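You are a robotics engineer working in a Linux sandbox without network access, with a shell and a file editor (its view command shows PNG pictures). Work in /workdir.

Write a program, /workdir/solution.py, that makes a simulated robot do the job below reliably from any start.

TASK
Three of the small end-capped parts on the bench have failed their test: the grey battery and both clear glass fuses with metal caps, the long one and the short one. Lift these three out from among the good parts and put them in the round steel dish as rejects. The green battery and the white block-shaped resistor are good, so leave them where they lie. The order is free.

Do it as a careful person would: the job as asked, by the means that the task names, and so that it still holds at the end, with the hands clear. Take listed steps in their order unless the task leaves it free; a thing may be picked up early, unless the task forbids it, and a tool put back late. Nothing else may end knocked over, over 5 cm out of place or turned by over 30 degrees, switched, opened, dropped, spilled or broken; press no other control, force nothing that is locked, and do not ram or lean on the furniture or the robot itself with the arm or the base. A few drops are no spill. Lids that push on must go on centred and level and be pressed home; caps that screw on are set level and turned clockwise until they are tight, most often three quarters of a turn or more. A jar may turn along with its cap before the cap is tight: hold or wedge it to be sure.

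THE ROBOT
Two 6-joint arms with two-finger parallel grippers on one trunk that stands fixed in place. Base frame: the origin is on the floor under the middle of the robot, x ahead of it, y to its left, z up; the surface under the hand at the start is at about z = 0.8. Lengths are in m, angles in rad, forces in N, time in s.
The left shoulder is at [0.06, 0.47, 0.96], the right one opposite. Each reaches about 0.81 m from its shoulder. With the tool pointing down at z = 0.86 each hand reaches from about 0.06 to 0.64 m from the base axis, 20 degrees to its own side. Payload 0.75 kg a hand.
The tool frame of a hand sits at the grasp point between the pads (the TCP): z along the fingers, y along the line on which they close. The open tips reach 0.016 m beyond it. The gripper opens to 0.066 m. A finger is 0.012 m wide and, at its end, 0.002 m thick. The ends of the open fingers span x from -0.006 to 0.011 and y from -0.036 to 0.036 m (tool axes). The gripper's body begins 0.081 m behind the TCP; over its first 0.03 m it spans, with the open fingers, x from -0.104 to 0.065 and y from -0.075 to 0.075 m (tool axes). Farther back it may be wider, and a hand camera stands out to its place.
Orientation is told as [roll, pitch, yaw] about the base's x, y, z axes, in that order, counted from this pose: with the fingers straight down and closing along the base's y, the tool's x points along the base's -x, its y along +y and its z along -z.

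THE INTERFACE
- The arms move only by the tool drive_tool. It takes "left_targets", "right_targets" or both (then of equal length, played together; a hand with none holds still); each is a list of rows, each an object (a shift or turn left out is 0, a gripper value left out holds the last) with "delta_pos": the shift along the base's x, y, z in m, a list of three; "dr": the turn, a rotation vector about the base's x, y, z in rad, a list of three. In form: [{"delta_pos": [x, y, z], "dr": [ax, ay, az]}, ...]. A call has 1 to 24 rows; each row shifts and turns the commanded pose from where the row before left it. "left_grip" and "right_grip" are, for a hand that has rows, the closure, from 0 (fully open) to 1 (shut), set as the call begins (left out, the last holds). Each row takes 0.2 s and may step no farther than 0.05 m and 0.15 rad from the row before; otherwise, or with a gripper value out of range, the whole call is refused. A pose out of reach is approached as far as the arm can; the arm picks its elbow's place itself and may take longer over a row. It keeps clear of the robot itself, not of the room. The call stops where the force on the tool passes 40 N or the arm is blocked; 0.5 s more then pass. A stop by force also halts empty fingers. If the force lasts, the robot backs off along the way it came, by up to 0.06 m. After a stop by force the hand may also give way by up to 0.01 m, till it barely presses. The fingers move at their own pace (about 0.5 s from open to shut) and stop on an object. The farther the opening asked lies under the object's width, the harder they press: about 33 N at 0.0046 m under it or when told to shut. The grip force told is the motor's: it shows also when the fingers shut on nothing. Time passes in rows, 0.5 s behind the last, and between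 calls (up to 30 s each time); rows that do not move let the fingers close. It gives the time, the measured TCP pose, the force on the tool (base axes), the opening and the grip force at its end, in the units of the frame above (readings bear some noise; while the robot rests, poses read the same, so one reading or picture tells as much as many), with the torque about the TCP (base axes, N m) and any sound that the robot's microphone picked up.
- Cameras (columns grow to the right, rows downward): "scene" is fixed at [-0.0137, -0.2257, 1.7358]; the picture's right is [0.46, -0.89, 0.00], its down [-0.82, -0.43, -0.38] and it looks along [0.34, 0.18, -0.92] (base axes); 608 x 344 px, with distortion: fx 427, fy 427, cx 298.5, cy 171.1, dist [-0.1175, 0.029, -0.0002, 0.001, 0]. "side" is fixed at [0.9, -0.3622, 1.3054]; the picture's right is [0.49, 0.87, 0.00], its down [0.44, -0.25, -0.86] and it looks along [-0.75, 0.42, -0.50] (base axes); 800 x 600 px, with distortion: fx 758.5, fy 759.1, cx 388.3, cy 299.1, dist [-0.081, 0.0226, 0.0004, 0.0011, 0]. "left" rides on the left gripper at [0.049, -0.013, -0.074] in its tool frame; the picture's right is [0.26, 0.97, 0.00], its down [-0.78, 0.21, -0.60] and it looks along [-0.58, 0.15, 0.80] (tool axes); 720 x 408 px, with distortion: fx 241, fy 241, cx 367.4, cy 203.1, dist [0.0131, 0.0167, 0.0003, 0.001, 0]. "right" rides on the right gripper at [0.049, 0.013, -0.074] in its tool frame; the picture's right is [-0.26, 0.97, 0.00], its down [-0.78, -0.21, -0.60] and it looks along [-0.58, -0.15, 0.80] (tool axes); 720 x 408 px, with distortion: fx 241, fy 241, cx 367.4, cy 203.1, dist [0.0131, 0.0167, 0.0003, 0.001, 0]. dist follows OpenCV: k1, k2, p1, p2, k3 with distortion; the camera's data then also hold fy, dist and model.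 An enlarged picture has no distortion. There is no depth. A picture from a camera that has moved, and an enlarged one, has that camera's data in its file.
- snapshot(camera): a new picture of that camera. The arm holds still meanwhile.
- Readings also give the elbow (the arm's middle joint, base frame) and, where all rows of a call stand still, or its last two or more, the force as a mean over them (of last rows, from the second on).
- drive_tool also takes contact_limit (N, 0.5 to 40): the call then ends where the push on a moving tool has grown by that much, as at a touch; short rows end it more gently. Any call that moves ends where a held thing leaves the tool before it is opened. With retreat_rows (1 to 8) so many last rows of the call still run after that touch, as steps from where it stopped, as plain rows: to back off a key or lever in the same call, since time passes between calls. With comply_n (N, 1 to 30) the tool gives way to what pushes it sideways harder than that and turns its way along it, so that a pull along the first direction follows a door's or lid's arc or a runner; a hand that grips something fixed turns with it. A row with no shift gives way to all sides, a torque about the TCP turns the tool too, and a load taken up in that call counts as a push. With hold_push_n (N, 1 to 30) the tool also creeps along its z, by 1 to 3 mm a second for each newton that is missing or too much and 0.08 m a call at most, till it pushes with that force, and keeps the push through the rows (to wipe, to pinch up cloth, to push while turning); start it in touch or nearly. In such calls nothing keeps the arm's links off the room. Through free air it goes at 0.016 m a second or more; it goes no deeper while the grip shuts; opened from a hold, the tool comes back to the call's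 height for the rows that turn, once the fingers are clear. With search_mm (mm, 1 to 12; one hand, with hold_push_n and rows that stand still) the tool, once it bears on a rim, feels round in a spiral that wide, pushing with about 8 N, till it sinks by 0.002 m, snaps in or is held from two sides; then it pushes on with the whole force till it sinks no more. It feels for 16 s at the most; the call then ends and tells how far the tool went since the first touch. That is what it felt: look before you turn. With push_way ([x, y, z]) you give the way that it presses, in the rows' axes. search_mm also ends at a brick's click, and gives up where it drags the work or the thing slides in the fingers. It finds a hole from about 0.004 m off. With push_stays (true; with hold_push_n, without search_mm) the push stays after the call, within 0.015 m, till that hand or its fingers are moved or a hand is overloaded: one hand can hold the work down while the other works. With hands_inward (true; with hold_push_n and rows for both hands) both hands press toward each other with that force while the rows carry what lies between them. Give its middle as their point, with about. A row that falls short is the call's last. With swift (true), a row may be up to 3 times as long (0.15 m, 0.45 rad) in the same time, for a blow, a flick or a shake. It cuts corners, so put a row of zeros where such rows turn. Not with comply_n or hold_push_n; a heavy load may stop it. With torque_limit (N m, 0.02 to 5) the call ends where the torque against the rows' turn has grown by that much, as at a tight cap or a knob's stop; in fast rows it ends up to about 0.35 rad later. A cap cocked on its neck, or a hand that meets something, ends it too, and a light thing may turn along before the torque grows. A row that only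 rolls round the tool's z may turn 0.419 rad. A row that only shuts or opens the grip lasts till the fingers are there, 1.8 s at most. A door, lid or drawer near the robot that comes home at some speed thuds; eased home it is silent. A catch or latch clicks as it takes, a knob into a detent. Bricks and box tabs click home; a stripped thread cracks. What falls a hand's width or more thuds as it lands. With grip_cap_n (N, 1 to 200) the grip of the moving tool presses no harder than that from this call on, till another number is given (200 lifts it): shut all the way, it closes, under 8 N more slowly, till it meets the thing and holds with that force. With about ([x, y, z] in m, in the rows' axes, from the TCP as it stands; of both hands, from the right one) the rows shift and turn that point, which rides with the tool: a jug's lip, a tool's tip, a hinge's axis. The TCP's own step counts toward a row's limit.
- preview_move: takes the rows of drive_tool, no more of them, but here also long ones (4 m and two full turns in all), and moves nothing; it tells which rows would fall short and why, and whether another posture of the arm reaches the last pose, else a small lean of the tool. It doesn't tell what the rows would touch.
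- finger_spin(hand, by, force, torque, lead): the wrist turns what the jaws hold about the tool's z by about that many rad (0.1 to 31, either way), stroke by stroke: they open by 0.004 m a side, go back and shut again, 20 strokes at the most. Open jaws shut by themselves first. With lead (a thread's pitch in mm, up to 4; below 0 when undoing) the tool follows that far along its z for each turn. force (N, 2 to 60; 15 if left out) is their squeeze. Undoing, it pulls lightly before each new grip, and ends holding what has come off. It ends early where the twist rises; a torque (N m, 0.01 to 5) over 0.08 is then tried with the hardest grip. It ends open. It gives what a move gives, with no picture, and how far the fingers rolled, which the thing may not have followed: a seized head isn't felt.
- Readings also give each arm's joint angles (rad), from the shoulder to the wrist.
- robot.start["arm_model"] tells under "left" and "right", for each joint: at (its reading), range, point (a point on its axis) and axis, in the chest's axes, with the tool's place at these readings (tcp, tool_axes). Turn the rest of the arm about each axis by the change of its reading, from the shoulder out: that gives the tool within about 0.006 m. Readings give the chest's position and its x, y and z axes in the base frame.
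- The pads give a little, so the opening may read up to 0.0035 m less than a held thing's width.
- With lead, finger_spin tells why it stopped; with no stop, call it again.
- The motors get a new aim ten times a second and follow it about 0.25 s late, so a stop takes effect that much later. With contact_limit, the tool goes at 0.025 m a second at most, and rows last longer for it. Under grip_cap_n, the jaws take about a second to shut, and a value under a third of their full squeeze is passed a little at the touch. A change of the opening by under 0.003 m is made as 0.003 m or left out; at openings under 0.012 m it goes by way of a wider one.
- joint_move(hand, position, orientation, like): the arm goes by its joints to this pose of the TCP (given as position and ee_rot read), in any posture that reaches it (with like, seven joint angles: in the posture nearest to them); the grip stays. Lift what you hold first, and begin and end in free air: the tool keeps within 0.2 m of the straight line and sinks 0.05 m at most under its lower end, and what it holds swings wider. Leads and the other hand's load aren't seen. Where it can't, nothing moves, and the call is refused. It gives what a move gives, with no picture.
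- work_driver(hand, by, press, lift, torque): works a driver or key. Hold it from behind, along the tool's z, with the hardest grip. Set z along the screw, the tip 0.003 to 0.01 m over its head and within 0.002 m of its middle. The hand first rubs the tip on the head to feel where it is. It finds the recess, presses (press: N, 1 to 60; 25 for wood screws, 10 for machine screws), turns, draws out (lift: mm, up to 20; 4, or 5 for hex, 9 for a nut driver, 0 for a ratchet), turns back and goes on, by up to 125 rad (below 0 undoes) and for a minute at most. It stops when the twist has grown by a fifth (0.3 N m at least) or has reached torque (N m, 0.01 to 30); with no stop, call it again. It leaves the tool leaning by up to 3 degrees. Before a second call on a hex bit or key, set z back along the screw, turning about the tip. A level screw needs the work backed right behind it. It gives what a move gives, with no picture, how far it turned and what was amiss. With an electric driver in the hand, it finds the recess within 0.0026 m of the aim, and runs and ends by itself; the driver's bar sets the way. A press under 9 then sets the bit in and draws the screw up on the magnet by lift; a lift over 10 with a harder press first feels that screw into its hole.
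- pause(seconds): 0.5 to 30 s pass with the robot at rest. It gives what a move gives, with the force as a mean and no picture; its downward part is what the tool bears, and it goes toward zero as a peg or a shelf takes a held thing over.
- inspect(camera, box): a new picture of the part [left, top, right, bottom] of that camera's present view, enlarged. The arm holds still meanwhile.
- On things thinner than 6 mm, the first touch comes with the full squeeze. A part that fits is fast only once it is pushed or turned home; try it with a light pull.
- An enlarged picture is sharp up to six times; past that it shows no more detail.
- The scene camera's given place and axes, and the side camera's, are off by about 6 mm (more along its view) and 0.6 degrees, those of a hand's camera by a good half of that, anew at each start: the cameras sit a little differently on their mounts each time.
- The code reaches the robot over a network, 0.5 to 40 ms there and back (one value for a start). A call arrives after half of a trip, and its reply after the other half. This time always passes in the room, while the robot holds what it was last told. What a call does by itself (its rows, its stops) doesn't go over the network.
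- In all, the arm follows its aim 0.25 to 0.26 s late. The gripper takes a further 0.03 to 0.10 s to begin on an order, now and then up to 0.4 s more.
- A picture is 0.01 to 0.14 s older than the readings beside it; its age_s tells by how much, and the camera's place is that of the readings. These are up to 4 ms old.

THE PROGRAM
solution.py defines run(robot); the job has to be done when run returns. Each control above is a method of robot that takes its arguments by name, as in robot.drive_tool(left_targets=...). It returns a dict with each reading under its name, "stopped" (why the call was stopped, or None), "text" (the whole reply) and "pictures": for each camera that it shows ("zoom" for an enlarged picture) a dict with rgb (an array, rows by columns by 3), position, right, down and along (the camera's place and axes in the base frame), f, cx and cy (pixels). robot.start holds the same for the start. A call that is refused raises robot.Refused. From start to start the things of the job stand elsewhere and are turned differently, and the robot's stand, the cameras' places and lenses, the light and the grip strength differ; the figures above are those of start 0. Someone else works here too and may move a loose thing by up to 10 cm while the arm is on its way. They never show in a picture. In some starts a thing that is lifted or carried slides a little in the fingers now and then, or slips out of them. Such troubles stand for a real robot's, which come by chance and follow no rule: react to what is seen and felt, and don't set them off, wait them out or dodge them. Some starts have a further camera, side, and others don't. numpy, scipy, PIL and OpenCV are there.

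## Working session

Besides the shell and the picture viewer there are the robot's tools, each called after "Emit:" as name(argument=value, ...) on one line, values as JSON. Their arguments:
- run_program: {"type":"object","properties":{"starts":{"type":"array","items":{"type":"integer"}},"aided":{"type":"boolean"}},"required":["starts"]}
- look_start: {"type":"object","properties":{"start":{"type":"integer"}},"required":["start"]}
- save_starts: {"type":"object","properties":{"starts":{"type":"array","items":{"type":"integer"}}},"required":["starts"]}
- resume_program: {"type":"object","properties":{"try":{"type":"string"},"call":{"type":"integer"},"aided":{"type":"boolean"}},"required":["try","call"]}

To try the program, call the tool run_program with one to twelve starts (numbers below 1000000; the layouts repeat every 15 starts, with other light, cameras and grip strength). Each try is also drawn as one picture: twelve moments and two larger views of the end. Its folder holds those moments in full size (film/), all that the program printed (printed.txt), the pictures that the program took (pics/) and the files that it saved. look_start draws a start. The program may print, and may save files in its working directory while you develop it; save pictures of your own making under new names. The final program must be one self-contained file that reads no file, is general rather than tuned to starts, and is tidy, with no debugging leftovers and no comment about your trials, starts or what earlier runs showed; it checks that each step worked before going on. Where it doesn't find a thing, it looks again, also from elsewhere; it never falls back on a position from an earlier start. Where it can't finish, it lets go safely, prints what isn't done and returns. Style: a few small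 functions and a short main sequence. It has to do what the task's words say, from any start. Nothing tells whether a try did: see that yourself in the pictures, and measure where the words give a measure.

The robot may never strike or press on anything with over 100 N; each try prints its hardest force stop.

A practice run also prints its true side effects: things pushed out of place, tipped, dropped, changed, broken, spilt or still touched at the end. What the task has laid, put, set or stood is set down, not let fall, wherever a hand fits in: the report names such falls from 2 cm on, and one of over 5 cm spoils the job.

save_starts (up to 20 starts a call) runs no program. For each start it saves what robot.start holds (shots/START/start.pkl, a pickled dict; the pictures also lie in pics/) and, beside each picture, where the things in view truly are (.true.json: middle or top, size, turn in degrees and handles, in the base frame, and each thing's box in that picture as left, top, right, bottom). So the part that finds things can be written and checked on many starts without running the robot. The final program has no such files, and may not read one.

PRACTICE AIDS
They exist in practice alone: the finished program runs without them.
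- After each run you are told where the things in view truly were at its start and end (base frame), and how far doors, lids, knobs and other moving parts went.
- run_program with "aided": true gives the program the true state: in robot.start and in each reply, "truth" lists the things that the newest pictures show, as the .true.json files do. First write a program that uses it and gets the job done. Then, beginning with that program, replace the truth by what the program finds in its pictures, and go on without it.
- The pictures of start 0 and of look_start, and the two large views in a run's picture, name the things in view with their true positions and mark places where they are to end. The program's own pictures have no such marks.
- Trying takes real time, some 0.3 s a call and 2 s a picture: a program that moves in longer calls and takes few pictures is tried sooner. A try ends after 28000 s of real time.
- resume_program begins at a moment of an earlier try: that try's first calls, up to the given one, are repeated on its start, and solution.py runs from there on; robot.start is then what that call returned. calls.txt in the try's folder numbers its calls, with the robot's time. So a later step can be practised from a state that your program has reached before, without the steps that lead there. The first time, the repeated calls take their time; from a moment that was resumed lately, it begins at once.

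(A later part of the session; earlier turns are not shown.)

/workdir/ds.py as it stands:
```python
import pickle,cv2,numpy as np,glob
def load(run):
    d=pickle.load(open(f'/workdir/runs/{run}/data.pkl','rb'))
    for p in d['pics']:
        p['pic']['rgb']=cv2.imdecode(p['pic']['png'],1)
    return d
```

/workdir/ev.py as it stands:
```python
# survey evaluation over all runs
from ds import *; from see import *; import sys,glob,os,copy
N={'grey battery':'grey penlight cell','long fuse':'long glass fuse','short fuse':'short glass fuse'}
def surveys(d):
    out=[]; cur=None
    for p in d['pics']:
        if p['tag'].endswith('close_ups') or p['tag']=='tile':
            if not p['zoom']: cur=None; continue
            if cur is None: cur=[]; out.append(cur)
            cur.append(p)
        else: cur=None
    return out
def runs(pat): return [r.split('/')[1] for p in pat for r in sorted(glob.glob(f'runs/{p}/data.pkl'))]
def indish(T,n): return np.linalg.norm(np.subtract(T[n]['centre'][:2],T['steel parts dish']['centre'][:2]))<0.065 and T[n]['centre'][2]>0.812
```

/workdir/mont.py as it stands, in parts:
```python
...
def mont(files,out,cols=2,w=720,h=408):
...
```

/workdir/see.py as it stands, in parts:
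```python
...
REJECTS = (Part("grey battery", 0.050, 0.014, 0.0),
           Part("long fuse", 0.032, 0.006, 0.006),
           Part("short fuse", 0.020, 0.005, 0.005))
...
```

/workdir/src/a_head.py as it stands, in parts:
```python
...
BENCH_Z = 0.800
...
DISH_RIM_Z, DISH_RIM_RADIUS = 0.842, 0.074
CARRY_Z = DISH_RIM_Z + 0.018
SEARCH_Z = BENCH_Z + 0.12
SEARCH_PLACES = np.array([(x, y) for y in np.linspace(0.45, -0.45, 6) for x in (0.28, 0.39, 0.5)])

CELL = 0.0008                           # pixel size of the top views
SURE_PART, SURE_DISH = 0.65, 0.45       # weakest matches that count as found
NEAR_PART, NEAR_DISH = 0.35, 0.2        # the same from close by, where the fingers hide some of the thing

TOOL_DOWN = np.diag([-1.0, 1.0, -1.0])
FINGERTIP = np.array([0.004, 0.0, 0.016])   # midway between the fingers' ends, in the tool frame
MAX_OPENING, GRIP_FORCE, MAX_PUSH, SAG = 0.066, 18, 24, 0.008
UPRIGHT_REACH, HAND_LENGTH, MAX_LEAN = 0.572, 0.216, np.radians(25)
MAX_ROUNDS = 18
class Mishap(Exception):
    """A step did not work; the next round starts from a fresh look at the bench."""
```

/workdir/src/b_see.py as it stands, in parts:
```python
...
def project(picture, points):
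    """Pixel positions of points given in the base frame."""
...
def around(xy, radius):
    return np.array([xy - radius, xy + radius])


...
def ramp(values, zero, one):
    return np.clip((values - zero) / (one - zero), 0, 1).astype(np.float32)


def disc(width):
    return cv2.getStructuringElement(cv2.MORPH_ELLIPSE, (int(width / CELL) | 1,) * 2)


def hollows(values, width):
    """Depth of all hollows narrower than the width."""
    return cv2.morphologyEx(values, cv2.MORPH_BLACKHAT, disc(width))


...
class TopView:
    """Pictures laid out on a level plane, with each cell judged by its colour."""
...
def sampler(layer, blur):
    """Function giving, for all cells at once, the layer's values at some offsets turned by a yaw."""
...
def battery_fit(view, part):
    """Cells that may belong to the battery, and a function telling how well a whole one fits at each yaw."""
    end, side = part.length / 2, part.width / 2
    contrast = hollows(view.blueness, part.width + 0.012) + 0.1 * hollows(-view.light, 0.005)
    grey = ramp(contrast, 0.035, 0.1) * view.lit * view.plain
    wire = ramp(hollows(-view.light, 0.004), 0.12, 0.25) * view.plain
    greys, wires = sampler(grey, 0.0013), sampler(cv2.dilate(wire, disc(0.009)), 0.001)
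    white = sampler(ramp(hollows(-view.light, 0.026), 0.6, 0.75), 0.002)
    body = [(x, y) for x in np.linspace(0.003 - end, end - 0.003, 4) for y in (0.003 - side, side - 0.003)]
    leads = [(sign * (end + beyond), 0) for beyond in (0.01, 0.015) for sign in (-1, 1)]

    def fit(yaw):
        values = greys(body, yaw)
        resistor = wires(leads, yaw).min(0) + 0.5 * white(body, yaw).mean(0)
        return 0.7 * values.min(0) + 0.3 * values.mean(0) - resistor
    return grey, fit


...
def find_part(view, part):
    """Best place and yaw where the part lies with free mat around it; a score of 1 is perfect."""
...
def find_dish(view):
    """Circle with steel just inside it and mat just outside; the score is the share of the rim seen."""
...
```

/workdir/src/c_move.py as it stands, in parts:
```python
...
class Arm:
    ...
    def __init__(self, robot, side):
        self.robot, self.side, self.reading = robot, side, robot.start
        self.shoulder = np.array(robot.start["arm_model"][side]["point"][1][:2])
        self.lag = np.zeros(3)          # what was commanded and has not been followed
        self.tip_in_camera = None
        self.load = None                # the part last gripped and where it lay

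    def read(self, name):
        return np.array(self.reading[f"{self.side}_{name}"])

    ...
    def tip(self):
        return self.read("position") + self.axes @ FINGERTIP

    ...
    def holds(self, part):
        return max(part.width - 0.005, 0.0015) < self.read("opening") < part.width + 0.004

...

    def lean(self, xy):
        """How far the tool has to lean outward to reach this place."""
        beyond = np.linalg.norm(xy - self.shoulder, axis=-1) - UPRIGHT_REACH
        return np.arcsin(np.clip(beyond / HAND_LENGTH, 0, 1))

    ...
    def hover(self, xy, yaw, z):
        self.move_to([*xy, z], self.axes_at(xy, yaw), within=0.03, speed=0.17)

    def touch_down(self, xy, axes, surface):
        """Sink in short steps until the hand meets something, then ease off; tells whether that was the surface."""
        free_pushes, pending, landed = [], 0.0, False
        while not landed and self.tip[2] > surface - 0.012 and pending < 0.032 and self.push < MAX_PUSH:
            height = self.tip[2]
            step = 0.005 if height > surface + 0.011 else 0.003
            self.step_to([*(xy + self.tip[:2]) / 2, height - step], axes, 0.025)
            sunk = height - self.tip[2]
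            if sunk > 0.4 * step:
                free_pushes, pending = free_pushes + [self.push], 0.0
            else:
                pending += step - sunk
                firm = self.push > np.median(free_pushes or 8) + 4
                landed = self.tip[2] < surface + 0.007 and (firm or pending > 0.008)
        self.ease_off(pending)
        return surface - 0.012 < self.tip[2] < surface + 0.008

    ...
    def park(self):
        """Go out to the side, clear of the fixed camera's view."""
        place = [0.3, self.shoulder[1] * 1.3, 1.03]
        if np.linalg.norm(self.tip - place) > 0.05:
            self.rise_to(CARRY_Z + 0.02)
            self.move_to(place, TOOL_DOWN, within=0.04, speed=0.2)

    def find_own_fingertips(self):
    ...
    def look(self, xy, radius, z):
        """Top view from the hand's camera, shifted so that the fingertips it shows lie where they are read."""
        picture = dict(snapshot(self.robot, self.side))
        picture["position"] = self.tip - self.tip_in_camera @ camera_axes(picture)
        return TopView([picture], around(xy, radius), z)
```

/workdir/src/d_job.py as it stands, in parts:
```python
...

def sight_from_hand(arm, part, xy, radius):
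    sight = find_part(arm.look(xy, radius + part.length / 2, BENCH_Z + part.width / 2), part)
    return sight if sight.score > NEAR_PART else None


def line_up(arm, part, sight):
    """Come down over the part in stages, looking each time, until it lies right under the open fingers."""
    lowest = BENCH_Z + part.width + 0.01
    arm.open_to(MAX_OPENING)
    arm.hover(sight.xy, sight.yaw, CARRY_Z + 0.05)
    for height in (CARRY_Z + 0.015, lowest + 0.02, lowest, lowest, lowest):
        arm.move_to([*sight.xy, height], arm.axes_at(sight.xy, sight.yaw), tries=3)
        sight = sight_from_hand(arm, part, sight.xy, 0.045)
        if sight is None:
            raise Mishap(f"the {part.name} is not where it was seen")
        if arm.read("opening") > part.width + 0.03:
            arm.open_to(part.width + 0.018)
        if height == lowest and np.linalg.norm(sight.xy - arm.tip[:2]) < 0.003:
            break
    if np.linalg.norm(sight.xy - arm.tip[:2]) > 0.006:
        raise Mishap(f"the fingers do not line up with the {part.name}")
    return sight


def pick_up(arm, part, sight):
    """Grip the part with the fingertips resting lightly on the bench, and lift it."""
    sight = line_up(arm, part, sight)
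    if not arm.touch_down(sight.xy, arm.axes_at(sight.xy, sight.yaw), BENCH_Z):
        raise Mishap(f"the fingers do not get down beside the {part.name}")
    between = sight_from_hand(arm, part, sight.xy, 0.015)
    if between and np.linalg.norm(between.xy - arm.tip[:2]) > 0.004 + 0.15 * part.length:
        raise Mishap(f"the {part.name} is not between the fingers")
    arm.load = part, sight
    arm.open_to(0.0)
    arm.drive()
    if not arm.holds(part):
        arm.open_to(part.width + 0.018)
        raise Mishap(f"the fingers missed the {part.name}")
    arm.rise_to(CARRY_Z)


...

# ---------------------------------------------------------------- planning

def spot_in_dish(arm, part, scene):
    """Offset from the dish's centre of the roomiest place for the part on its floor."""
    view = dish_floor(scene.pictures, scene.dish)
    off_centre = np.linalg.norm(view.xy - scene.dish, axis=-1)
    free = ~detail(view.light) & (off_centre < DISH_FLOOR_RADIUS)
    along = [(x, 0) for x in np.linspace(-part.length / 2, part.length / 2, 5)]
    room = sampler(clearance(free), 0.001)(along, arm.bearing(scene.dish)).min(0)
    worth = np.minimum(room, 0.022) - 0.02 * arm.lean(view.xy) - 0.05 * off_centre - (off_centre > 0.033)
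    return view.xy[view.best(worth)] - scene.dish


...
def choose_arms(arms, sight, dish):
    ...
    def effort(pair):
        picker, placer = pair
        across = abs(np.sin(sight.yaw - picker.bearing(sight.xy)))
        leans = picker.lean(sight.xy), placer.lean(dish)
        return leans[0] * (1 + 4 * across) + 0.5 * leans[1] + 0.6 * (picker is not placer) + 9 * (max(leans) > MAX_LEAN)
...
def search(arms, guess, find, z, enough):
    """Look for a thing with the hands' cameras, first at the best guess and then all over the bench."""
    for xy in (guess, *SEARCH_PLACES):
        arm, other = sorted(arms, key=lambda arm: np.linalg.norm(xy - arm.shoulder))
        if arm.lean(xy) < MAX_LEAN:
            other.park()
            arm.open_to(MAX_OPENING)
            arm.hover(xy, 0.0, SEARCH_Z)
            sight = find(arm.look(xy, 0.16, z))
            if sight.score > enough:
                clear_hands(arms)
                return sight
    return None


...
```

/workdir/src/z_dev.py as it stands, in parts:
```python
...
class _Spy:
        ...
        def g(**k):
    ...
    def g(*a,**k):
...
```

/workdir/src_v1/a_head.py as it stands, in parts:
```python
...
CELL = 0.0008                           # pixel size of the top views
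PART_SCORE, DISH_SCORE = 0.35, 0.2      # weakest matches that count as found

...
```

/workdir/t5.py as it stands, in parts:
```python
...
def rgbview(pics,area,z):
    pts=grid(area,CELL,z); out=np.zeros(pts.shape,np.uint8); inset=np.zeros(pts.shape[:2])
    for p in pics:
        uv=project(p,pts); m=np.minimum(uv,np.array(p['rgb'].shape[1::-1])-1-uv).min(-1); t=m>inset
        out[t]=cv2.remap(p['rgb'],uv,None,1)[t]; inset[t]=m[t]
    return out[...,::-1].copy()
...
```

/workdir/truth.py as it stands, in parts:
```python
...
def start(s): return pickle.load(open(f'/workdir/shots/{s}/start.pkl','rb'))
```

```bash
cd /workdir && cat > t16.py <<'E'
from ev import *
def job(run):
    d=load(run); s=surveys(d)[0]; pics=[p['pic'] for p in s]; T=s[-1]['truth']; R=[]; part=REJECTS[0]
    views=[(n,pics,np.array(T[n]['centre'][:2]),0.805,'scene') for n in ('grey penlight cell','cement power resistor')]
    for p in d['pics']:
        if 'line_up' in p['tag']:
            for n in ('grey penlight cell','cement power resistor'):
                c=np.array(p['truth'][n]['centre'][:2]); uv=project(p['pic'],[*c,0.805])
                if 100<uv[0]<620 and 40<uv[1]<220 and not indish(p['truth'],n): views.append((n,[p['pic']],c,0.807,'hand'))
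    for n,pics,c,z,kind in views:
        v=TopView(pics,around(c,0.06),z); near=np.linalg.norm(v.xy-c,axis=-1)<0.025
        o=v.best; v.best=lambda s:o(np.where(near,s,-1)); g=find_part(v,part); i=np.unravel_index(np.linalg.norm(v.xy-g.xy,axis=-1).argmin(),v.light.shape)
        th=hollows(-v.light,0.026); body=[(x,y) for x in np.linspace(-0.02,0.02,6) for y in (-0.004,0,0.004)]
        w=np.sort(sampler(th,0.002)(body,g.yaw)[:,i[0],i[1]])
        op=cv2.morphologyEx(cv2.morphologyEx(th,cv2.MORPH_CLOSE,disc(0.003)),cv2.MORPH_OPEN,disc(0.007)); w2=np.sort(sampler(op,0.001)(body,g.yaw)[:,i[0],i[1]])
        L=sampler(cv2.dilate(hollows(-v.light,0.004),disc(0.012)),0.001)([(s*0.039,0) for s in(-1,1)],g.yaw)[:,i[0],i[1]]
        R.append((n[:4]+kind,[g.score,w.mean(),w[-6:].mean(),w2[-6:].mean(),L.min(),L.max()]))
    return R
if __name__=='__main__':
    from multiprocessing import Pool
    cv2.setNumThreads(1); np.set_printoptions(precision=2,suppress=True,linewidth=200)
    R=sum(Pool(2).map(job,runs(sys.argv[1:])),[])
    for k in sorted({r[0] for r in R}):
        F=np.array([r[1] for r in R if r[0]==k]); F=F[F[:,0]>0.6] if k[0]=='g' else F
        print(k,len(F),'min',F.min(0),'med',np.median(F,0),'max',F.max(0))
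        if k[0]=='c': print(F[F[:,0]>0.25])
E
python3 t16.py '004*' '005*'
```

```text
cemehand 16 min [-0.29  0.07  0.18  0.05  0.01  0.02] med [0.05 0.15 0.4  0.36 0.02 0.03] max [0.35 0.82 1.04 1.02 0.19 0.39]
[[0.35 0.65 0.77 0.71 0.16 0.39]]
cemescene 10 min [0.02 0.03 0.04 0.02 0.01 0.02] med [0.06 0.23 0.64 0.57 0.03 0.04] max [0.41 0.84 0.99 0.9  0.3  0.4 ]
[[0.41 0.58 0.72 0.67 0.1  0.2 ]
 [0.3  0.72 0.91 0.85 0.18 0.22]]
greyhand 51 min [0.65 0.33 0.47 0.41 0.   0.01] med [0.92 0.49 0.66 0.51 0.02 0.03] max [0.98 0.61 0.88 0.7  0.03 0.45]
greyscene 10 min [0.88 0.28 0.44 0.21 0.01 0.01] med [0.91 0.51 0.69 0.51 0.02 0.02] max [0.92 0.6  0.77 0.62 0.03 0.11]
```

```bash
cd /workdir && python3 - <<'E'
s=open('src/b_see.py').read()
a=s.index("    wire = ramp(hollows"); b=s.index("    return grey, fit")
s=s[:a]+'''    greys, bright = sampler(grey, 0.0013), sampler(hollows(-view.light, 0.026), 0.002)
    wires = sampler(cv2.dilate(hollows(-view.light, 0.004), disc(0.012)), 0.001)
    body = [(x, y) for x in np.linspace(0.003 - end, end - 0.003, 4) for y in (0.003 - side, side - 0.003)]
    leads = [(sign * (end + 0.014), 0) for sign in (-1, 1)]

    def fit(yaw):
        values = greys(body, yaw)
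        resistor = ramp(wires(leads, yaw).min(0), 0.05, 0.12) + ramp(bright(body, yaw).mean(0), 0.55, 0.85)
        return 0.7 * values.min(0) + 0.3 * values.mean(0) - resistor
'''+s[b:]
s=s.replace('"""Cells that may belong to the battery, and a function telling how well a whole one fits at each yaw."""','''"""Cells that may belong to the battery, and a function telling how well a whole one fits at a yaw.

    It is a grey patch on the blue mat; the resistor, of much the same size, is white and has leads.
    """''')
open('src/b_see.py','w').write(s)

s=open('src/a_head.py').read()
s=s.replace("MAX_OPENING, GRIP_FORCE, MAX_PUSH, SAG = 0.066, 18, 24, 0.008","MAX_OPENING, GRIP_FORCE, MAX_PUSH = 0.066, 18, 24")
s=s.replace("UPRIGHT_REACH, HAND_LENGTH, MAX_LEAN = 0.572, 0.216, np.radians(25)","WRIST_REACH, HAND_LENGTH = 0.568, 0.216     # from the shoulder with the elbow still bent; from wrist to fingertips\nMAX_LEAN = np.radians(26)")
s=s.replace('''SURE_PART, SURE_DISH = 0.65, 0.45       # weakest matches that count as found
NEAR_PART, NEAR_DISH = 0.35, 0.2        # the same from close by, where the fingers hide some of the thing''','''PART_SCORE, DISH_SCORE = 0.5, 0.4       # weakest matches that count as found
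HIDDEN_DISH_SCORE = 0.13                # the same just above the dish, where the fingers hide most of its rim''')
open('src/a_head.py','w').write(s)

s=open('src/c_move.py').read()
s=s.replace('''        self.shoulder = np.array(robot.start["arm_model"][side]["point"][1][:2])
        self.lag = np.zeros(3)          # what was commanded and has not been followed
''','''        shoulder = np.add(robot.start["chest position"], robot.start["arm_model"][side]["point"][1])
        self.shoulder, self.shoulder_z = shoulder[:2], shoulder[2]
''')
a=s.index("    def lean("); b=s.index("    def touch_down")
s=s[:a]+'''    def lean(self, xy, z=CARRY_Z):
        """How far the tool has to lean outward for the fingertips to reach this place."""
        upright = np.sqrt(WRIST_REACH ** 2 - (z + HAND_LENGTH - self.shoulder_z) ** 2)
        return np.arcsin(np.clip((np.linalg.norm(xy - self.shoulder, axis=-1) - upright) / HAND_LENGTH, 0, 0.6))

    def axes_at(self, xy, z, yaw):
        """Tool axes for this place, with the fingers closing across the yaw."""
        bearing = self.bearing(xy)
        yaw = bearing + (yaw - bearing + np.pi / 2) % np.pi - np.pi / 2
        lean = Rotation.from_rotvec(self.lean(xy, z) * np.array([np.sin(bearing), -np.cos(bearing), 0]))
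        return (lean * Rotation.from_euler("z", yaw)).as_matrix() @ TOOL_DOWN

    def drive(self, shift=(0, 0, 0), turn=(0, 0, 0), speed=0.05, **options):
        rows = int(np.clip(np.ceil(max(np.linalg.norm(shift) / (0.2 * speed), np.linalg.norm(turn) / 0.13)), 1, 24))
        row = {"delta_pos": (np.array(shift) / rows).tolist(), "dr": (np.array(turn) / rows).tolist()}
        self.reading = self.robot.drive_tool(**{f"{self.side}_targets": [row] * rows}, **options)
        if self.reading["stopped"]:
            raise Mishap(f"{self.side} arm: {self.reading['stopped']}")

    def open_to(self, opening):
        self.drive(**{f"{self.side}_grip": 1 - opening / MAX_OPENING}, grip_cap_n=GRIP_FORCE)

    def step_to(self, tip, axes, speed):
        shift = np.array(tip) - axes @ FINGERTIP - self.read("position")
        self.drive(shift, Rotation.from_matrix(axes @ self.axes.T).as_rotvec(), speed)

    def move_to(self, xy, z, yaw, within=0.003, speed=0.05, tries=4):
        for _ in range(tries):
            self.step_to([*xy, z], self.axes_at(xy, z, yaw), speed)
            if np.linalg.norm(self.tip - [*xy, z]) < within:
                return
        if np.linalg.norm(self.tip - [*xy, z]) > within + 0.02:
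            raise Mishap(f"the {self.side} arm does not get to its place")

    def rise_to(self, z):
        """Go up to at least this height; the joints' friction swallows the first part of the way."""
        xy, axes = self.tip[:2], self.axes
        for _ in range(8):
            if self.tip[2] > z - 0.004:
                return
            self.step_to([*xy, z + 0.002], axes, 0.06)
        raise Mishap(f"the {self.side} arm does not rise")

'''+s[b:]
s=s.replace('''    def touch_down(self, xy, axes, surface):''','''    def touch_down(self, xy, yaw, surface):''')
s=s.replace('''        free_pushes, pending, landed = [], 0.0, False
''','''        axes = self.axes_at(xy, surface, yaw)
        free_pushes, pending, landed = [], 0.0, False
''')
s=s.replace('''        place = [0.3, self.shoulder[1] * 1.3, 1.03]
        if np.linalg.norm(self.tip - place) > 0.05:
            self.rise_to(CARRY_Z + 0.02)
            self.move_to(place, TOOL_DOWN, within=0.04, speed=0.2)
''','''        xy = np.array([0.3, self.shoulder[1] * 1.3])
        if np.linalg.norm(self.tip[:2] - xy) > 0.05:
            self.rise_to(CARRY_Z + 0.03)
            self.move_to(xy, PARK_Z, 0.0, within=0.04, speed=0.2)
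''')
open('src/c_move.py','w').write(s)

s=open('src/a_head.py').read()
s=s.replace('''CARRY_Z = DISH_RIM_Z + 0.018
SEARCH_Z = BENCH_Z + 0.12
''','''CARRY_Z, HOVER_Z, PARK_Z = DISH_RIM_Z + 0.018, BENCH_Z + 0.115, BENCH_Z + 0.23     # heights of the fingertips
''')
open('src/a_head.py','w').write(s)

s=open('src/d_job.py').read()
a=s.index("def sight_from_hand"); b=s.index("# ---------------------------------------------------------------- planning")
s=s[:a]+'''def sight_from_hand(arm, part, xy, radius):
    """The part as the hand's camera shows it, if it lies within the radius."""
    sight = find_part(arm.look(xy, radius + part.length / 2 + 0.02, BENCH_Z + part.width / 2), part)
    return sight if sight.score > PART_SCORE and np.linalg.norm(sight.xy - xy) < radius else None


def line_up(arm, part, sight):
    """Come down over the part in stages, looking each time, until it lies right under the open fingers."""
    lowest = BENCH_Z + part.width + 0.01
    arm.open_to(MAX_OPENING)
    arm.move_to(sight.xy, HOVER_Z, sight.yaw, within=0.03, speed=0.17)
    for height in (CARRY_Z + 0.015, CARRY_Z + 0.015, lowest + 0.02, lowest, lowest, lowest):
        arm.move_to(sight.xy, height, sight.yaw, tries=3)
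        sight = sight_from_hand(arm, part, sight.xy, 0.06 if height > CARRY_Z else 0.02)
        if sight is None:
            raise Mishap(f"the {part.name} is not where it was seen")
        if arm.read("opening") > part.width + 0.03:
            arm.open_to(part.width + 0.018)
        if height == lowest and np.linalg.norm(sight.xy - arm.tip[:2]) < 0.003:
            break
    if np.linalg.norm(sight.xy - arm.tip[:2]) > 0.006:
        raise Mishap(f"the fingers do not line up with the {part.name}")
    return sight


def pick_up(arm, part, sight):
    """Grip the part with the fingertips resting lightly on the bench, and lift it."""
    sight = line_up(arm, part, sight)
    if not arm.touch_down(sight.xy, sight.yaw, BENCH_Z):
        raise Mishap(f"the fingers do not get down beside the {part.name}")
    between = sight_from_hand(arm, part, sight.xy, 0.03)
    if between and np.linalg.norm(between.xy - arm.tip[:2]) > 0.004 + 0.15 * part.length:
        raise Mishap(f"the {part.name} is not between the fingers")
    arm.load = part, sight
    arm.open_to(0.0)
    arm.drive()
    if not arm.holds(part):
        arm.open_to(part.width + 0.018)
        raise Mishap(f"the fingers missed the {part.name}")
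    arm.rise_to(CARRY_Z)


def carry_to(arm, part, xy, yaw):
    """Carry the part just clear of the dish's rim, setting the height right again before the last stretch."""
    height = CARRY_Z + part.length / 2 * np.sin(arm.lean(xy))
    way = xy - arm.tip[:2]
    if np.linalg.norm(way) > 0.17:
        arm.move_to(xy - 0.12 * way / np.linalg.norm(way), height, yaw, within=0.04, speed=0.11)
    arm.move_to(xy, height, yaw, within=0.008, speed=0.1)
    if not arm.holds(part):
        raise Mishap(f"the {part.name} slipped out")


def set_down(arm, part, xy, yaw, surface):
    """Lower the held part until it rests, let go and draw the fingers up."""
    resting = surface + part.length / 2 * np.sin(arm.lean(xy, surface))
    arm.move_to(xy, resting + 0.014, yaw, within=0.005, tries=2)
    arm.touch_down(xy, yaw, resting)
    if arm.tip[2] > resting + 0.018:
        raise Mishap(f"something is in the way under the {part.name}")
    arm.open_to(part.width + 0.014)
    arm.load = None
    arm.rise_to(CARRY_Z)


def carry_over_dish(arm, part, dish, offset):
    """Bring the part over its spot in the dish, making sure from there that the dish is still in place."""
    for _ in range(4):
        carry_to(arm, part, dish + offset, arm.bearing(dish))
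        sight = find_dish(arm.look(dish, 0.14, DISH_RIM_Z), near=dish)
        if sight.score < HIDDEN_DISH_SCORE:
            break
        if np.linalg.norm(sight.xy - dish) < 0.01:
            return sight.xy + offset
        dish = sight.xy
    raise Mishap("the dish is not where it was seen")


def clear_hands(arms):
    """Lay a part that is still held back where it came from, and take both arms out of the way."""
    for arm in arms:
        if arm.load and arm.holds(arm.load[0]):
            part, origin = arm.load
            arm.rise_to(max(arm.tip[2] + 0.01, CARRY_Z))
            carry_to(arm, part, origin.xy, origin.yaw)
            set_down(arm, part, origin.xy, origin.yaw, BENCH_Z)
        arm.park()


'''+s[b:]
s=s.replace("arm.hover(xy, 0.0, SEARCH_Z)","arm.move_to(xy, HOVER_Z, 0.0, within=0.03, speed=0.17)")
s=s.replace("SURE_PART","PART_SCORE").replace("SURE_DISH","DISH_SCORE").replace("0.02 * arm.lean(view.xy)","0.03 * arm.lean(view.xy)")
s=s.replace("leans = picker.lean(sight.xy), placer.lean(dish)","leans = picker.lean(sight.xy, BENCH_Z), placer.lean(dish)")
open('src/d_job.py','w').write(s)
E
python3 - <<'E'
from truth import *
s=start(0); print([k for k in s]); print(s.get('chest position'))
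E
cat > t17.py <<'E'
from ev import *; from mont import mont; from t5 import rgbview,g
ims=[]
for run,ks in [('005_start2',[0,1,2]),('005_start4',[2]),('005_start8',[1])]:
    d=load(run); Q=[p for p in d['pics'] if 'carry_over_dish' in p['tag'] and p['cam']!='scene']
    for k in ks:
        p=Q[k]; c=np.array(p['truth']['steel parts dish']['centre'][:2]); A=around(c,0.13); v=TopView([p['pic']],A,DISH_RIM_Z); s=find_dish(v)
        im=rgbview([p['pic']],A,DISH_RIM_Z); q=(s.xy-A[0])/CELL; cv2.circle(im,(int(q[1]),int(q[0])),int(0.074/CELL),(0,255,255),1); ims+=[im,g(v.blueness+0.4)]
mont(ims,'v/m.png',6,300,300)
E
sed -i 's/, near=dish)/)/' src/d_job.py; ./build.sh; python3 t17.py
```

```text
['stopped', 'text', 'time_s', 'left_position', 'left_ee_rot', 'left_wrist_force', 'left_ft_torque', 'left_opening', 'left_gripper_force', 'left_joint angles', 'left_elbow', 'right_position', 'right_ee_rot', 'right_wrist_force', 'right_ft_torque', 'right_opening', 'right_gripper_force', 'right_joint angles', 'right_elbow', 'chest position', 'chest axes', 'pictures', 'arm_model']
[-0.0, -0.0001, 0.9598]
```

View /workdir/v/m.png

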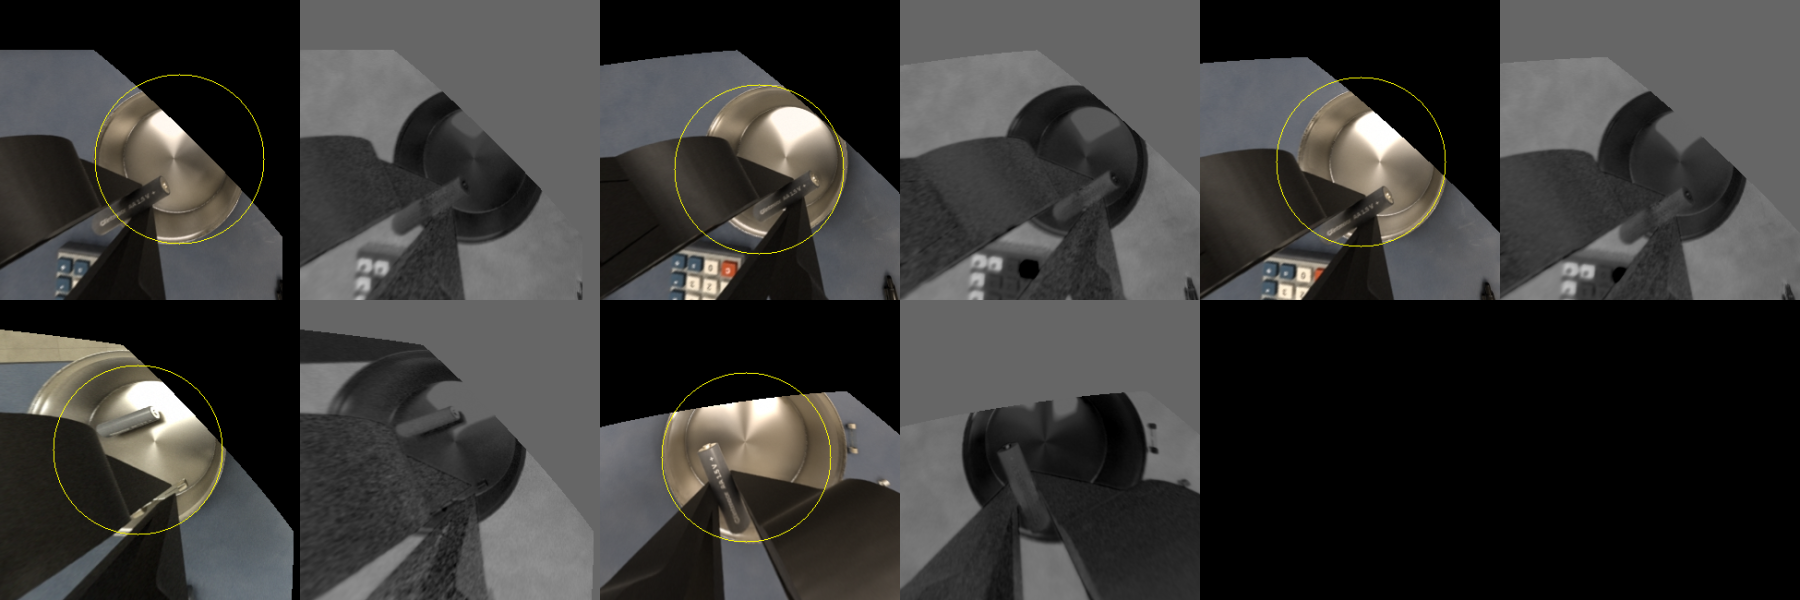

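```bash
cd /workdir && cat build.sh && cat src/a_head.py && cat src/b_see.py
```

```text
#!/bin/bash
cd /workdir
cat src/[a-d]_*.py > see.py
if [ "$1" = final ]; then cp see.py solution.py; else cat see.py src/z_dev.py > solution.py; fi
python3 -c "import solution"
"""Put the grey battery and the two glass fuses into the steel dish.

The fixed camera finds the parts and the dish on the blue mat. A hand's camera then guides the
fingertips round one part at a time; the part is gripped, carried over and set down on the dish's floor.
"""
from collections import namedtuple

import cv2
import numpy as np
from scipy.spatial.transform import Rotation

Part = namedtuple("Part", "name length width cap")      # cap: length of a fuse's metal end
Sight = namedtuple("Sight", "xy yaw score")
Scene = namedtuple("Scene", "pictures bench dish")

REJECTS = (Part("grey battery", 0.050, 0.014, 0.0),
           Part("long fuse", 0.032, 0.006, 0.006),
           Part("short fuse", 0.020, 0.005, 0.005))

BENCH_Z = 0.800
BENCH_AREA = np.array([[0.14, -0.60], [0.66, 0.60]])
DISH_FLOOR_Z, DISH_FLOOR_RADIUS = 0.814, 0.054
DISH_RIM_Z, DISH_RIM_RADIUS = 0.842, 0.074
CARRY_Z, HOVER_Z, PARK_Z = DISH_RIM_Z + 0.018, BENCH_Z + 0.115, BENCH_Z + 0.23     # heights of the fingertips
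SEARCH_PLACES = np.array([(x, y) for y in np.linspace(0.45, -0.45, 6) for x in (0.28, 0.39, 0.5)])

CELL = 0.0008                           # pixel size of the top views
PART_SCORE, DISH_SCORE = 0.5, 0.4       # weakest matches that count as found
HIDDEN_DISH_SCORE = 0.13                # the same just above the dish, where the fingers hide most of its rim

TOOL_DOWN = np.diag([-1.0, 1.0, -1.0])
FINGERTIP = np.array([0.004, 0.0, 0.016])   # midway between the fingers' ends, in the tool frame
MAX_OPENING, GRIP_FORCE, MAX_PUSH = 0.066, 18, 24
WRIST_REACH, HAND_LENGTH = 0.568, 0.216     # from the shoulder with the elbow still bent; from wrist to fingertips
MAX_LEAN = np.radians(26)
MAX_ROUNDS = 18


class Mishap(Exception):
    """A step did not work; the next round starts from a fresh look at the bench."""


# ---------------------------------------------------------------- pictures

def camera_axes(picture):
    return np.array([picture["right"], picture["down"], picture["along"]])


def project(picture, points):
    """Pixel positions of points given in the base frame."""
    local = (np.asarray(points, float) - picture["position"]) @ camera_axes(picture).T
    depth = np.maximum(local[..., 2], 1e-3)
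    x, y = local[..., 0] / depth, local[..., 1] / depth
    k1, k2 = picture.get("dist", (0, 0))[:2]
    r2 = np.minimum(x * x + y * y, 4.0)
    gain = 1 + r2 * (k1 + r2 * k2)
    return np.stack([picture["cx"] + picture["f"] * gain * x,
                     picture["cy"] + picture.get("fy", picture["f"]) * gain * y], -1).astype(np.float32)


def grid(area, step, z):
    """Points at height z over an area given by two corners; rows run along x, columns along y."""
    xs, ys = (np.arange(low, high, step) for low, high in zip(*area))
    return np.stack(np.broadcast_arrays(xs[:, None], ys[None], z), -1)


def around(xy, radius):
    return np.array([xy - radius, xy + radius])


def snapshot(robot, camera):
    return robot.snapshot(camera=camera)["pictures"][camera]


def enlarged(robot, camera, box):
    return robot.inspect(camera=camera, box=[int(edge) for edge in box])["pictures"]["zoom"]


def close_ups(robot, camera, area, tiles):
    """Enlarged pictures of those of the view's tiles by tiles pieces that show some of the area."""
    whole = snapshot(robot, camera)
    size = np.array(whole["rgb"].shape[1::-1])
    uv = project(whole, grid(area, 0.02, BENCH_Z)).reshape(-1, 2)
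    pictures = []
    for tile in np.ndindex(tiles, tiles):
        low = np.maximum(size * tile / tiles - 4, 0)
        high = np.minimum(size * np.add(tile, 1) / tiles + 4, size)
        if ((uv > low) & (uv < high)).all(1).any():
            pictures.append(enlarged(robot, camera, [*low, *high]))
    return pictures


def ramp(values, zero, one):
    return np.clip((values - zero) / (one - zero), 0, 1).astype(np.float32)


def disc(width):
    return cv2.getStructuringElement(cv2.MORPH_ELLIPSE, (int(width / CELL) | 1,) * 2)


def hollows(values, width):
    """Depth of all hollows narrower than the width."""
    return cv2.morphologyEx(values, cv2.MORPH_BLACKHAT, disc(width))


def colour_layers(picture):
    """Per pixel: blueness, brightness against the picture's mat, and tint towards green or red."""
    logs = np.log(cv2.GaussianBlur(picture["rgb"].astype(np.float32), (0, 0), 0.8) + 8)
    red, green, blue = logs.transpose(2, 0, 1)
    blueness, tint = blue - red, green - (red + blue) / 2
    muted = (green > np.log(55)) & (abs(tint) < 0.08) & (blueness < 0.6)
    level = np.log(120)
    if muted.mean() > 0.02:
        level = np.median(green[muted & (blueness >= np.percentile(blueness[muted], 70) - 0.04)])
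    return np.dstack([blueness, green - level, tint]).astype(np.float32)


class TopView:
    """Pictures laid out on a level plane, with each cell judged by its colour."""

    def __init__(self, pictures, area, z):
        points = grid(area, CELL, z)
        self.xy = points[..., :2]
        layers = np.zeros(points.shape, np.float32)
        inset = np.zeros(points.shape[:2], np.float32)
        for picture in pictures:
            uv = project(picture, points)
            margin = np.minimum(uv, np.array(picture["rgb"].shape[1::-1]) - 1 - uv).min(-1)
            take = margin > inset
            layers[take] = cv2.remap(colour_layers(picture), uv, None, cv2.INTER_LINEAR)[take]
            inset[take] = margin[take]
        self.blueness, self.light, tint = cv2.split(layers)
        self.lit = (inset > 0) * ramp(self.light, -0.7, -0.45)       # 0 on the robot's black fingers
        self.plain = ramp(abs(tint), 0.18, 0.1)                      # neither green nor red
        muted = self.blueness[(self.lit * self.plain > 0.9) & (self.blueness < 0.6)]
        level = np.percentile(muted, 80) if muted.size else 0.2
        self.mat = ((inset > 0) * self.plain * ramp(abs(self.blueness - level), 0.16, 0.1)
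                    * ramp(self.light, -0.95, -0.7) * ramp(self.light, 0.65, 0.45))

    def best(self, scores):
        """Cell of the highest score."""
        return np.unravel_index(cv2.GaussianBlur(scores.astype(np.float32), (0, 0), 1.0).argmax(), scores.shape)


def sampler(layer, blur):
    """Function giving, for all cells at once, the layer's values at some offsets turned by a yaw."""
    pad = int(0.09 / CELL)
    padded = np.pad(cv2.GaussianBlur(layer.astype(np.float32), (0, 0), blur / CELL), pad)

    def sample(offsets, yaw=0.0):
        turn = np.array([[np.cos(yaw), np.sin(yaw)], [-np.sin(yaw), np.cos(yaw)]])
        corners = pad + np.rint(np.array(offsets) @ turn / CELL).astype(int)
        return np.array([padded[i:i + layer.shape[0], j:j + layer.shape[1]] for i, j in corners])
    return sample


# ---------------------------------------------------------------- finding things

def battery_fit(view, part):
    """Cells that may belong to the battery, and a function telling how well a whole one fits at a yaw.

    It is a grey patch on the blue mat; the resistor, of much the same size, is white and has leads.
    """
    end, side = part.length / 2, part.width / 2
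    contrast = hollows(view.blueness, part.width + 0.012) + 0.1 * hollows(-view.light, 0.005)
    grey = ramp(contrast, 0.035, 0.1) * view.lit * view.plain
    greys, bright = sampler(grey, 0.0013), sampler(hollows(-view.light, 0.026), 0.002)
    wires = sampler(cv2.dilate(hollows(-view.light, 0.004), disc(0.012)), 0.001)
    body = [(x, y) for x in np.linspace(0.003 - end, end - 0.003, 4) for y in (0.003 - side, side - 0.003)]
    leads = [(sign * (end + 0.014), 0) for sign in (-1, 1)]

    def fit(yaw):
        values = greys(body, yaw)
        resistor = ramp(wires(leads, yaw).min(0), 0.05, 0.12) + ramp(bright(body, yaw).mean(0), 0.55, 0.85)
        return 0.7 * values.min(0) + 0.3 * values.mean(0) - resistor
    return grey, fit


def fuse_fit(view, part):
    """The same for a fuse: two bright caps with clear glass between them and nothing beyond them."""
    end = part.length / 2
    metal = hollows(view.blueness, part.width + 0.012) + 0.25 * hollows(-view.light, 0.011)
    metal *= ramp(view.light, -0.5, -0.2) * view.plain
    metals = sampler(metal, 0.001)
    caps = [(sign * (end - part.cap / 2), 0) for sign in (-1, 1)]
    glass = [(share * (end - part.cap - 0.003), 0) for share in (-1, 0, 1)]
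    beyond = [(x + np.sign(x) * 0.007 * np.cos(angle), 0.007 * np.sin(angle))
              for x, _ in caps for angle in np.radians(np.arange(-120, 121, 30))]

    def fit(yaw):
        weaker = metals(caps, yaw).min(0) + 1e-3
        return (ramp(weaker, 0.05, 0.45) * ramp(metals(glass, yaw).max(0) / weaker, 1.1, 0.65)
                * ramp(metals(beyond, yaw).max(0) / weaker, 1.0, 0.3))
    return ramp(metal, 0.08, 0.32), fit


def find_part(view, part):
    """Best place and yaw where the part lies with free mat around it; a score of 1 is perfect."""
    end, side = part.length / 2, part.width / 2
    likeness, fit = (fuse_fit if part.cap else battery_fit)(view, part)
    alike, mat = sampler(likeness, 0.0013), sampler(view.mat, 0.0013)
    gap = 0.003 + 0.15 * part.width
    ring = [(x, sign * (side + gap)) for x in (0.003 - end, 0, end - 0.003) for sign in (-1, 1)]
    ring += [(sign * (end + gap), y) for y in (-side / 2, side / 2) for sign in (-1, 1)]
    yaws = np.radians(np.arange(0, 180, 6))
    scores = np.array([fit(yaw) - alike(ring, yaw).mean(0) - ramp(mat(ring, yaw).mean(0), 0.85, 0.15) for yaw in yaws])
    row, column = view.best(scores.max(0))
    return Sight(view.xy[row, column], yaws[scores[:, row, column].argmax()], scores[:, row, column].max())


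def find_dish(view):
    """Circle with steel just inside it and mat just outside; the score is the share of the rim seen."""
    blueness, seen = sampler(view.blueness, 0.0015), sampler(view.lit * view.plain, 0.0015)
    mat = sampler(view.mat, 0.0015)
    edge = [(DISH_RIM_RADIUS + 0.004, 0), (DISH_RIM_RADIUS - 0.004, 0)]
    angles = np.linspace(0, 2 * np.pi, 60, endpoint=False)
    scores = np.zeros(view.mat.shape, np.float32)
    for angle in angles:
        outer, inner = blueness(edge, angle)
        rim = ramp(outer - inner, 0.03, 0.15) * seen(edge, angle).min(0)
        scores += (rim - 0.5 * mat([(DISH_FLOOR_RADIUS, 0)], angle)[0]) / len(angles)
    cell = view.best(scores)
    return Sight(view.xy[cell], 0.0, scores[cell])


def find_fingertips(picture, tip, axes, opening):
    """Where a hand's picture shows the point midway between its fingertips, near the read one."""
    light = colour_layers(picture)[..., 1]
    places = grid(around(np.zeros(2), 0.009), 0.0003, 0.0)

    def brightness(x, y):
        uv = project(picture, tip + (places + (x, y, 0)) @ axes.T)
        return np.minimum(cv2.remap(light, uv, None, cv2.INTER_LINEAR), -0.2)

    scores = 0
    for side in (-1, 1):
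        face = side * opening / 2
        for x in (-0.004, 0, 0.004):
            scores += brightness(x, face - side * 0.0006) - brightness(x, face + side * 0.0006)
        for y in (0.0006, 0.0014):
            scores += brightness(0.0056, face + side * y) - brightness(0.0044, face + side * y)
    return tip + axes @ places[np.unravel_index(scores.argmax(), scores.shape)]


def dish_floor(pictures, dish):
    return TopView(pictures, around(dish, DISH_FLOOR_RADIUS + 0.008), DISH_FLOOR_Z + 0.004)


def detail(values):
    """Cells with fine structure, which the dish's smooth floor lacks."""
    fine = abs(values - cv2.GaussianBlur(values, (0, 0), 0.002 / CELL))
    return cv2.GaussianBlur(fine, (0, 0), 0.0015 / CELL) > 0.035


def something_new_in_dish(before, after):
    old, new = (dish_floor(scene.pictures, after.dish) for scene in (before, after))
    inside = np.linalg.norm(new.xy - after.dish, axis=-1) < DISH_FLOOR_RADIUS + 0.008
    return (detail(new.light - old.light) & inside).sum() * CELL ** 2 > 3e-5


def clearance(free):
    """Distance of each cell from the nearest one that is not free."""
    return cv2.distanceTransform(np.pad(free, 1).astype(np.uint8), cv2.DIST_L2, 5)[1:-1, 1:-1] * CELL
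```

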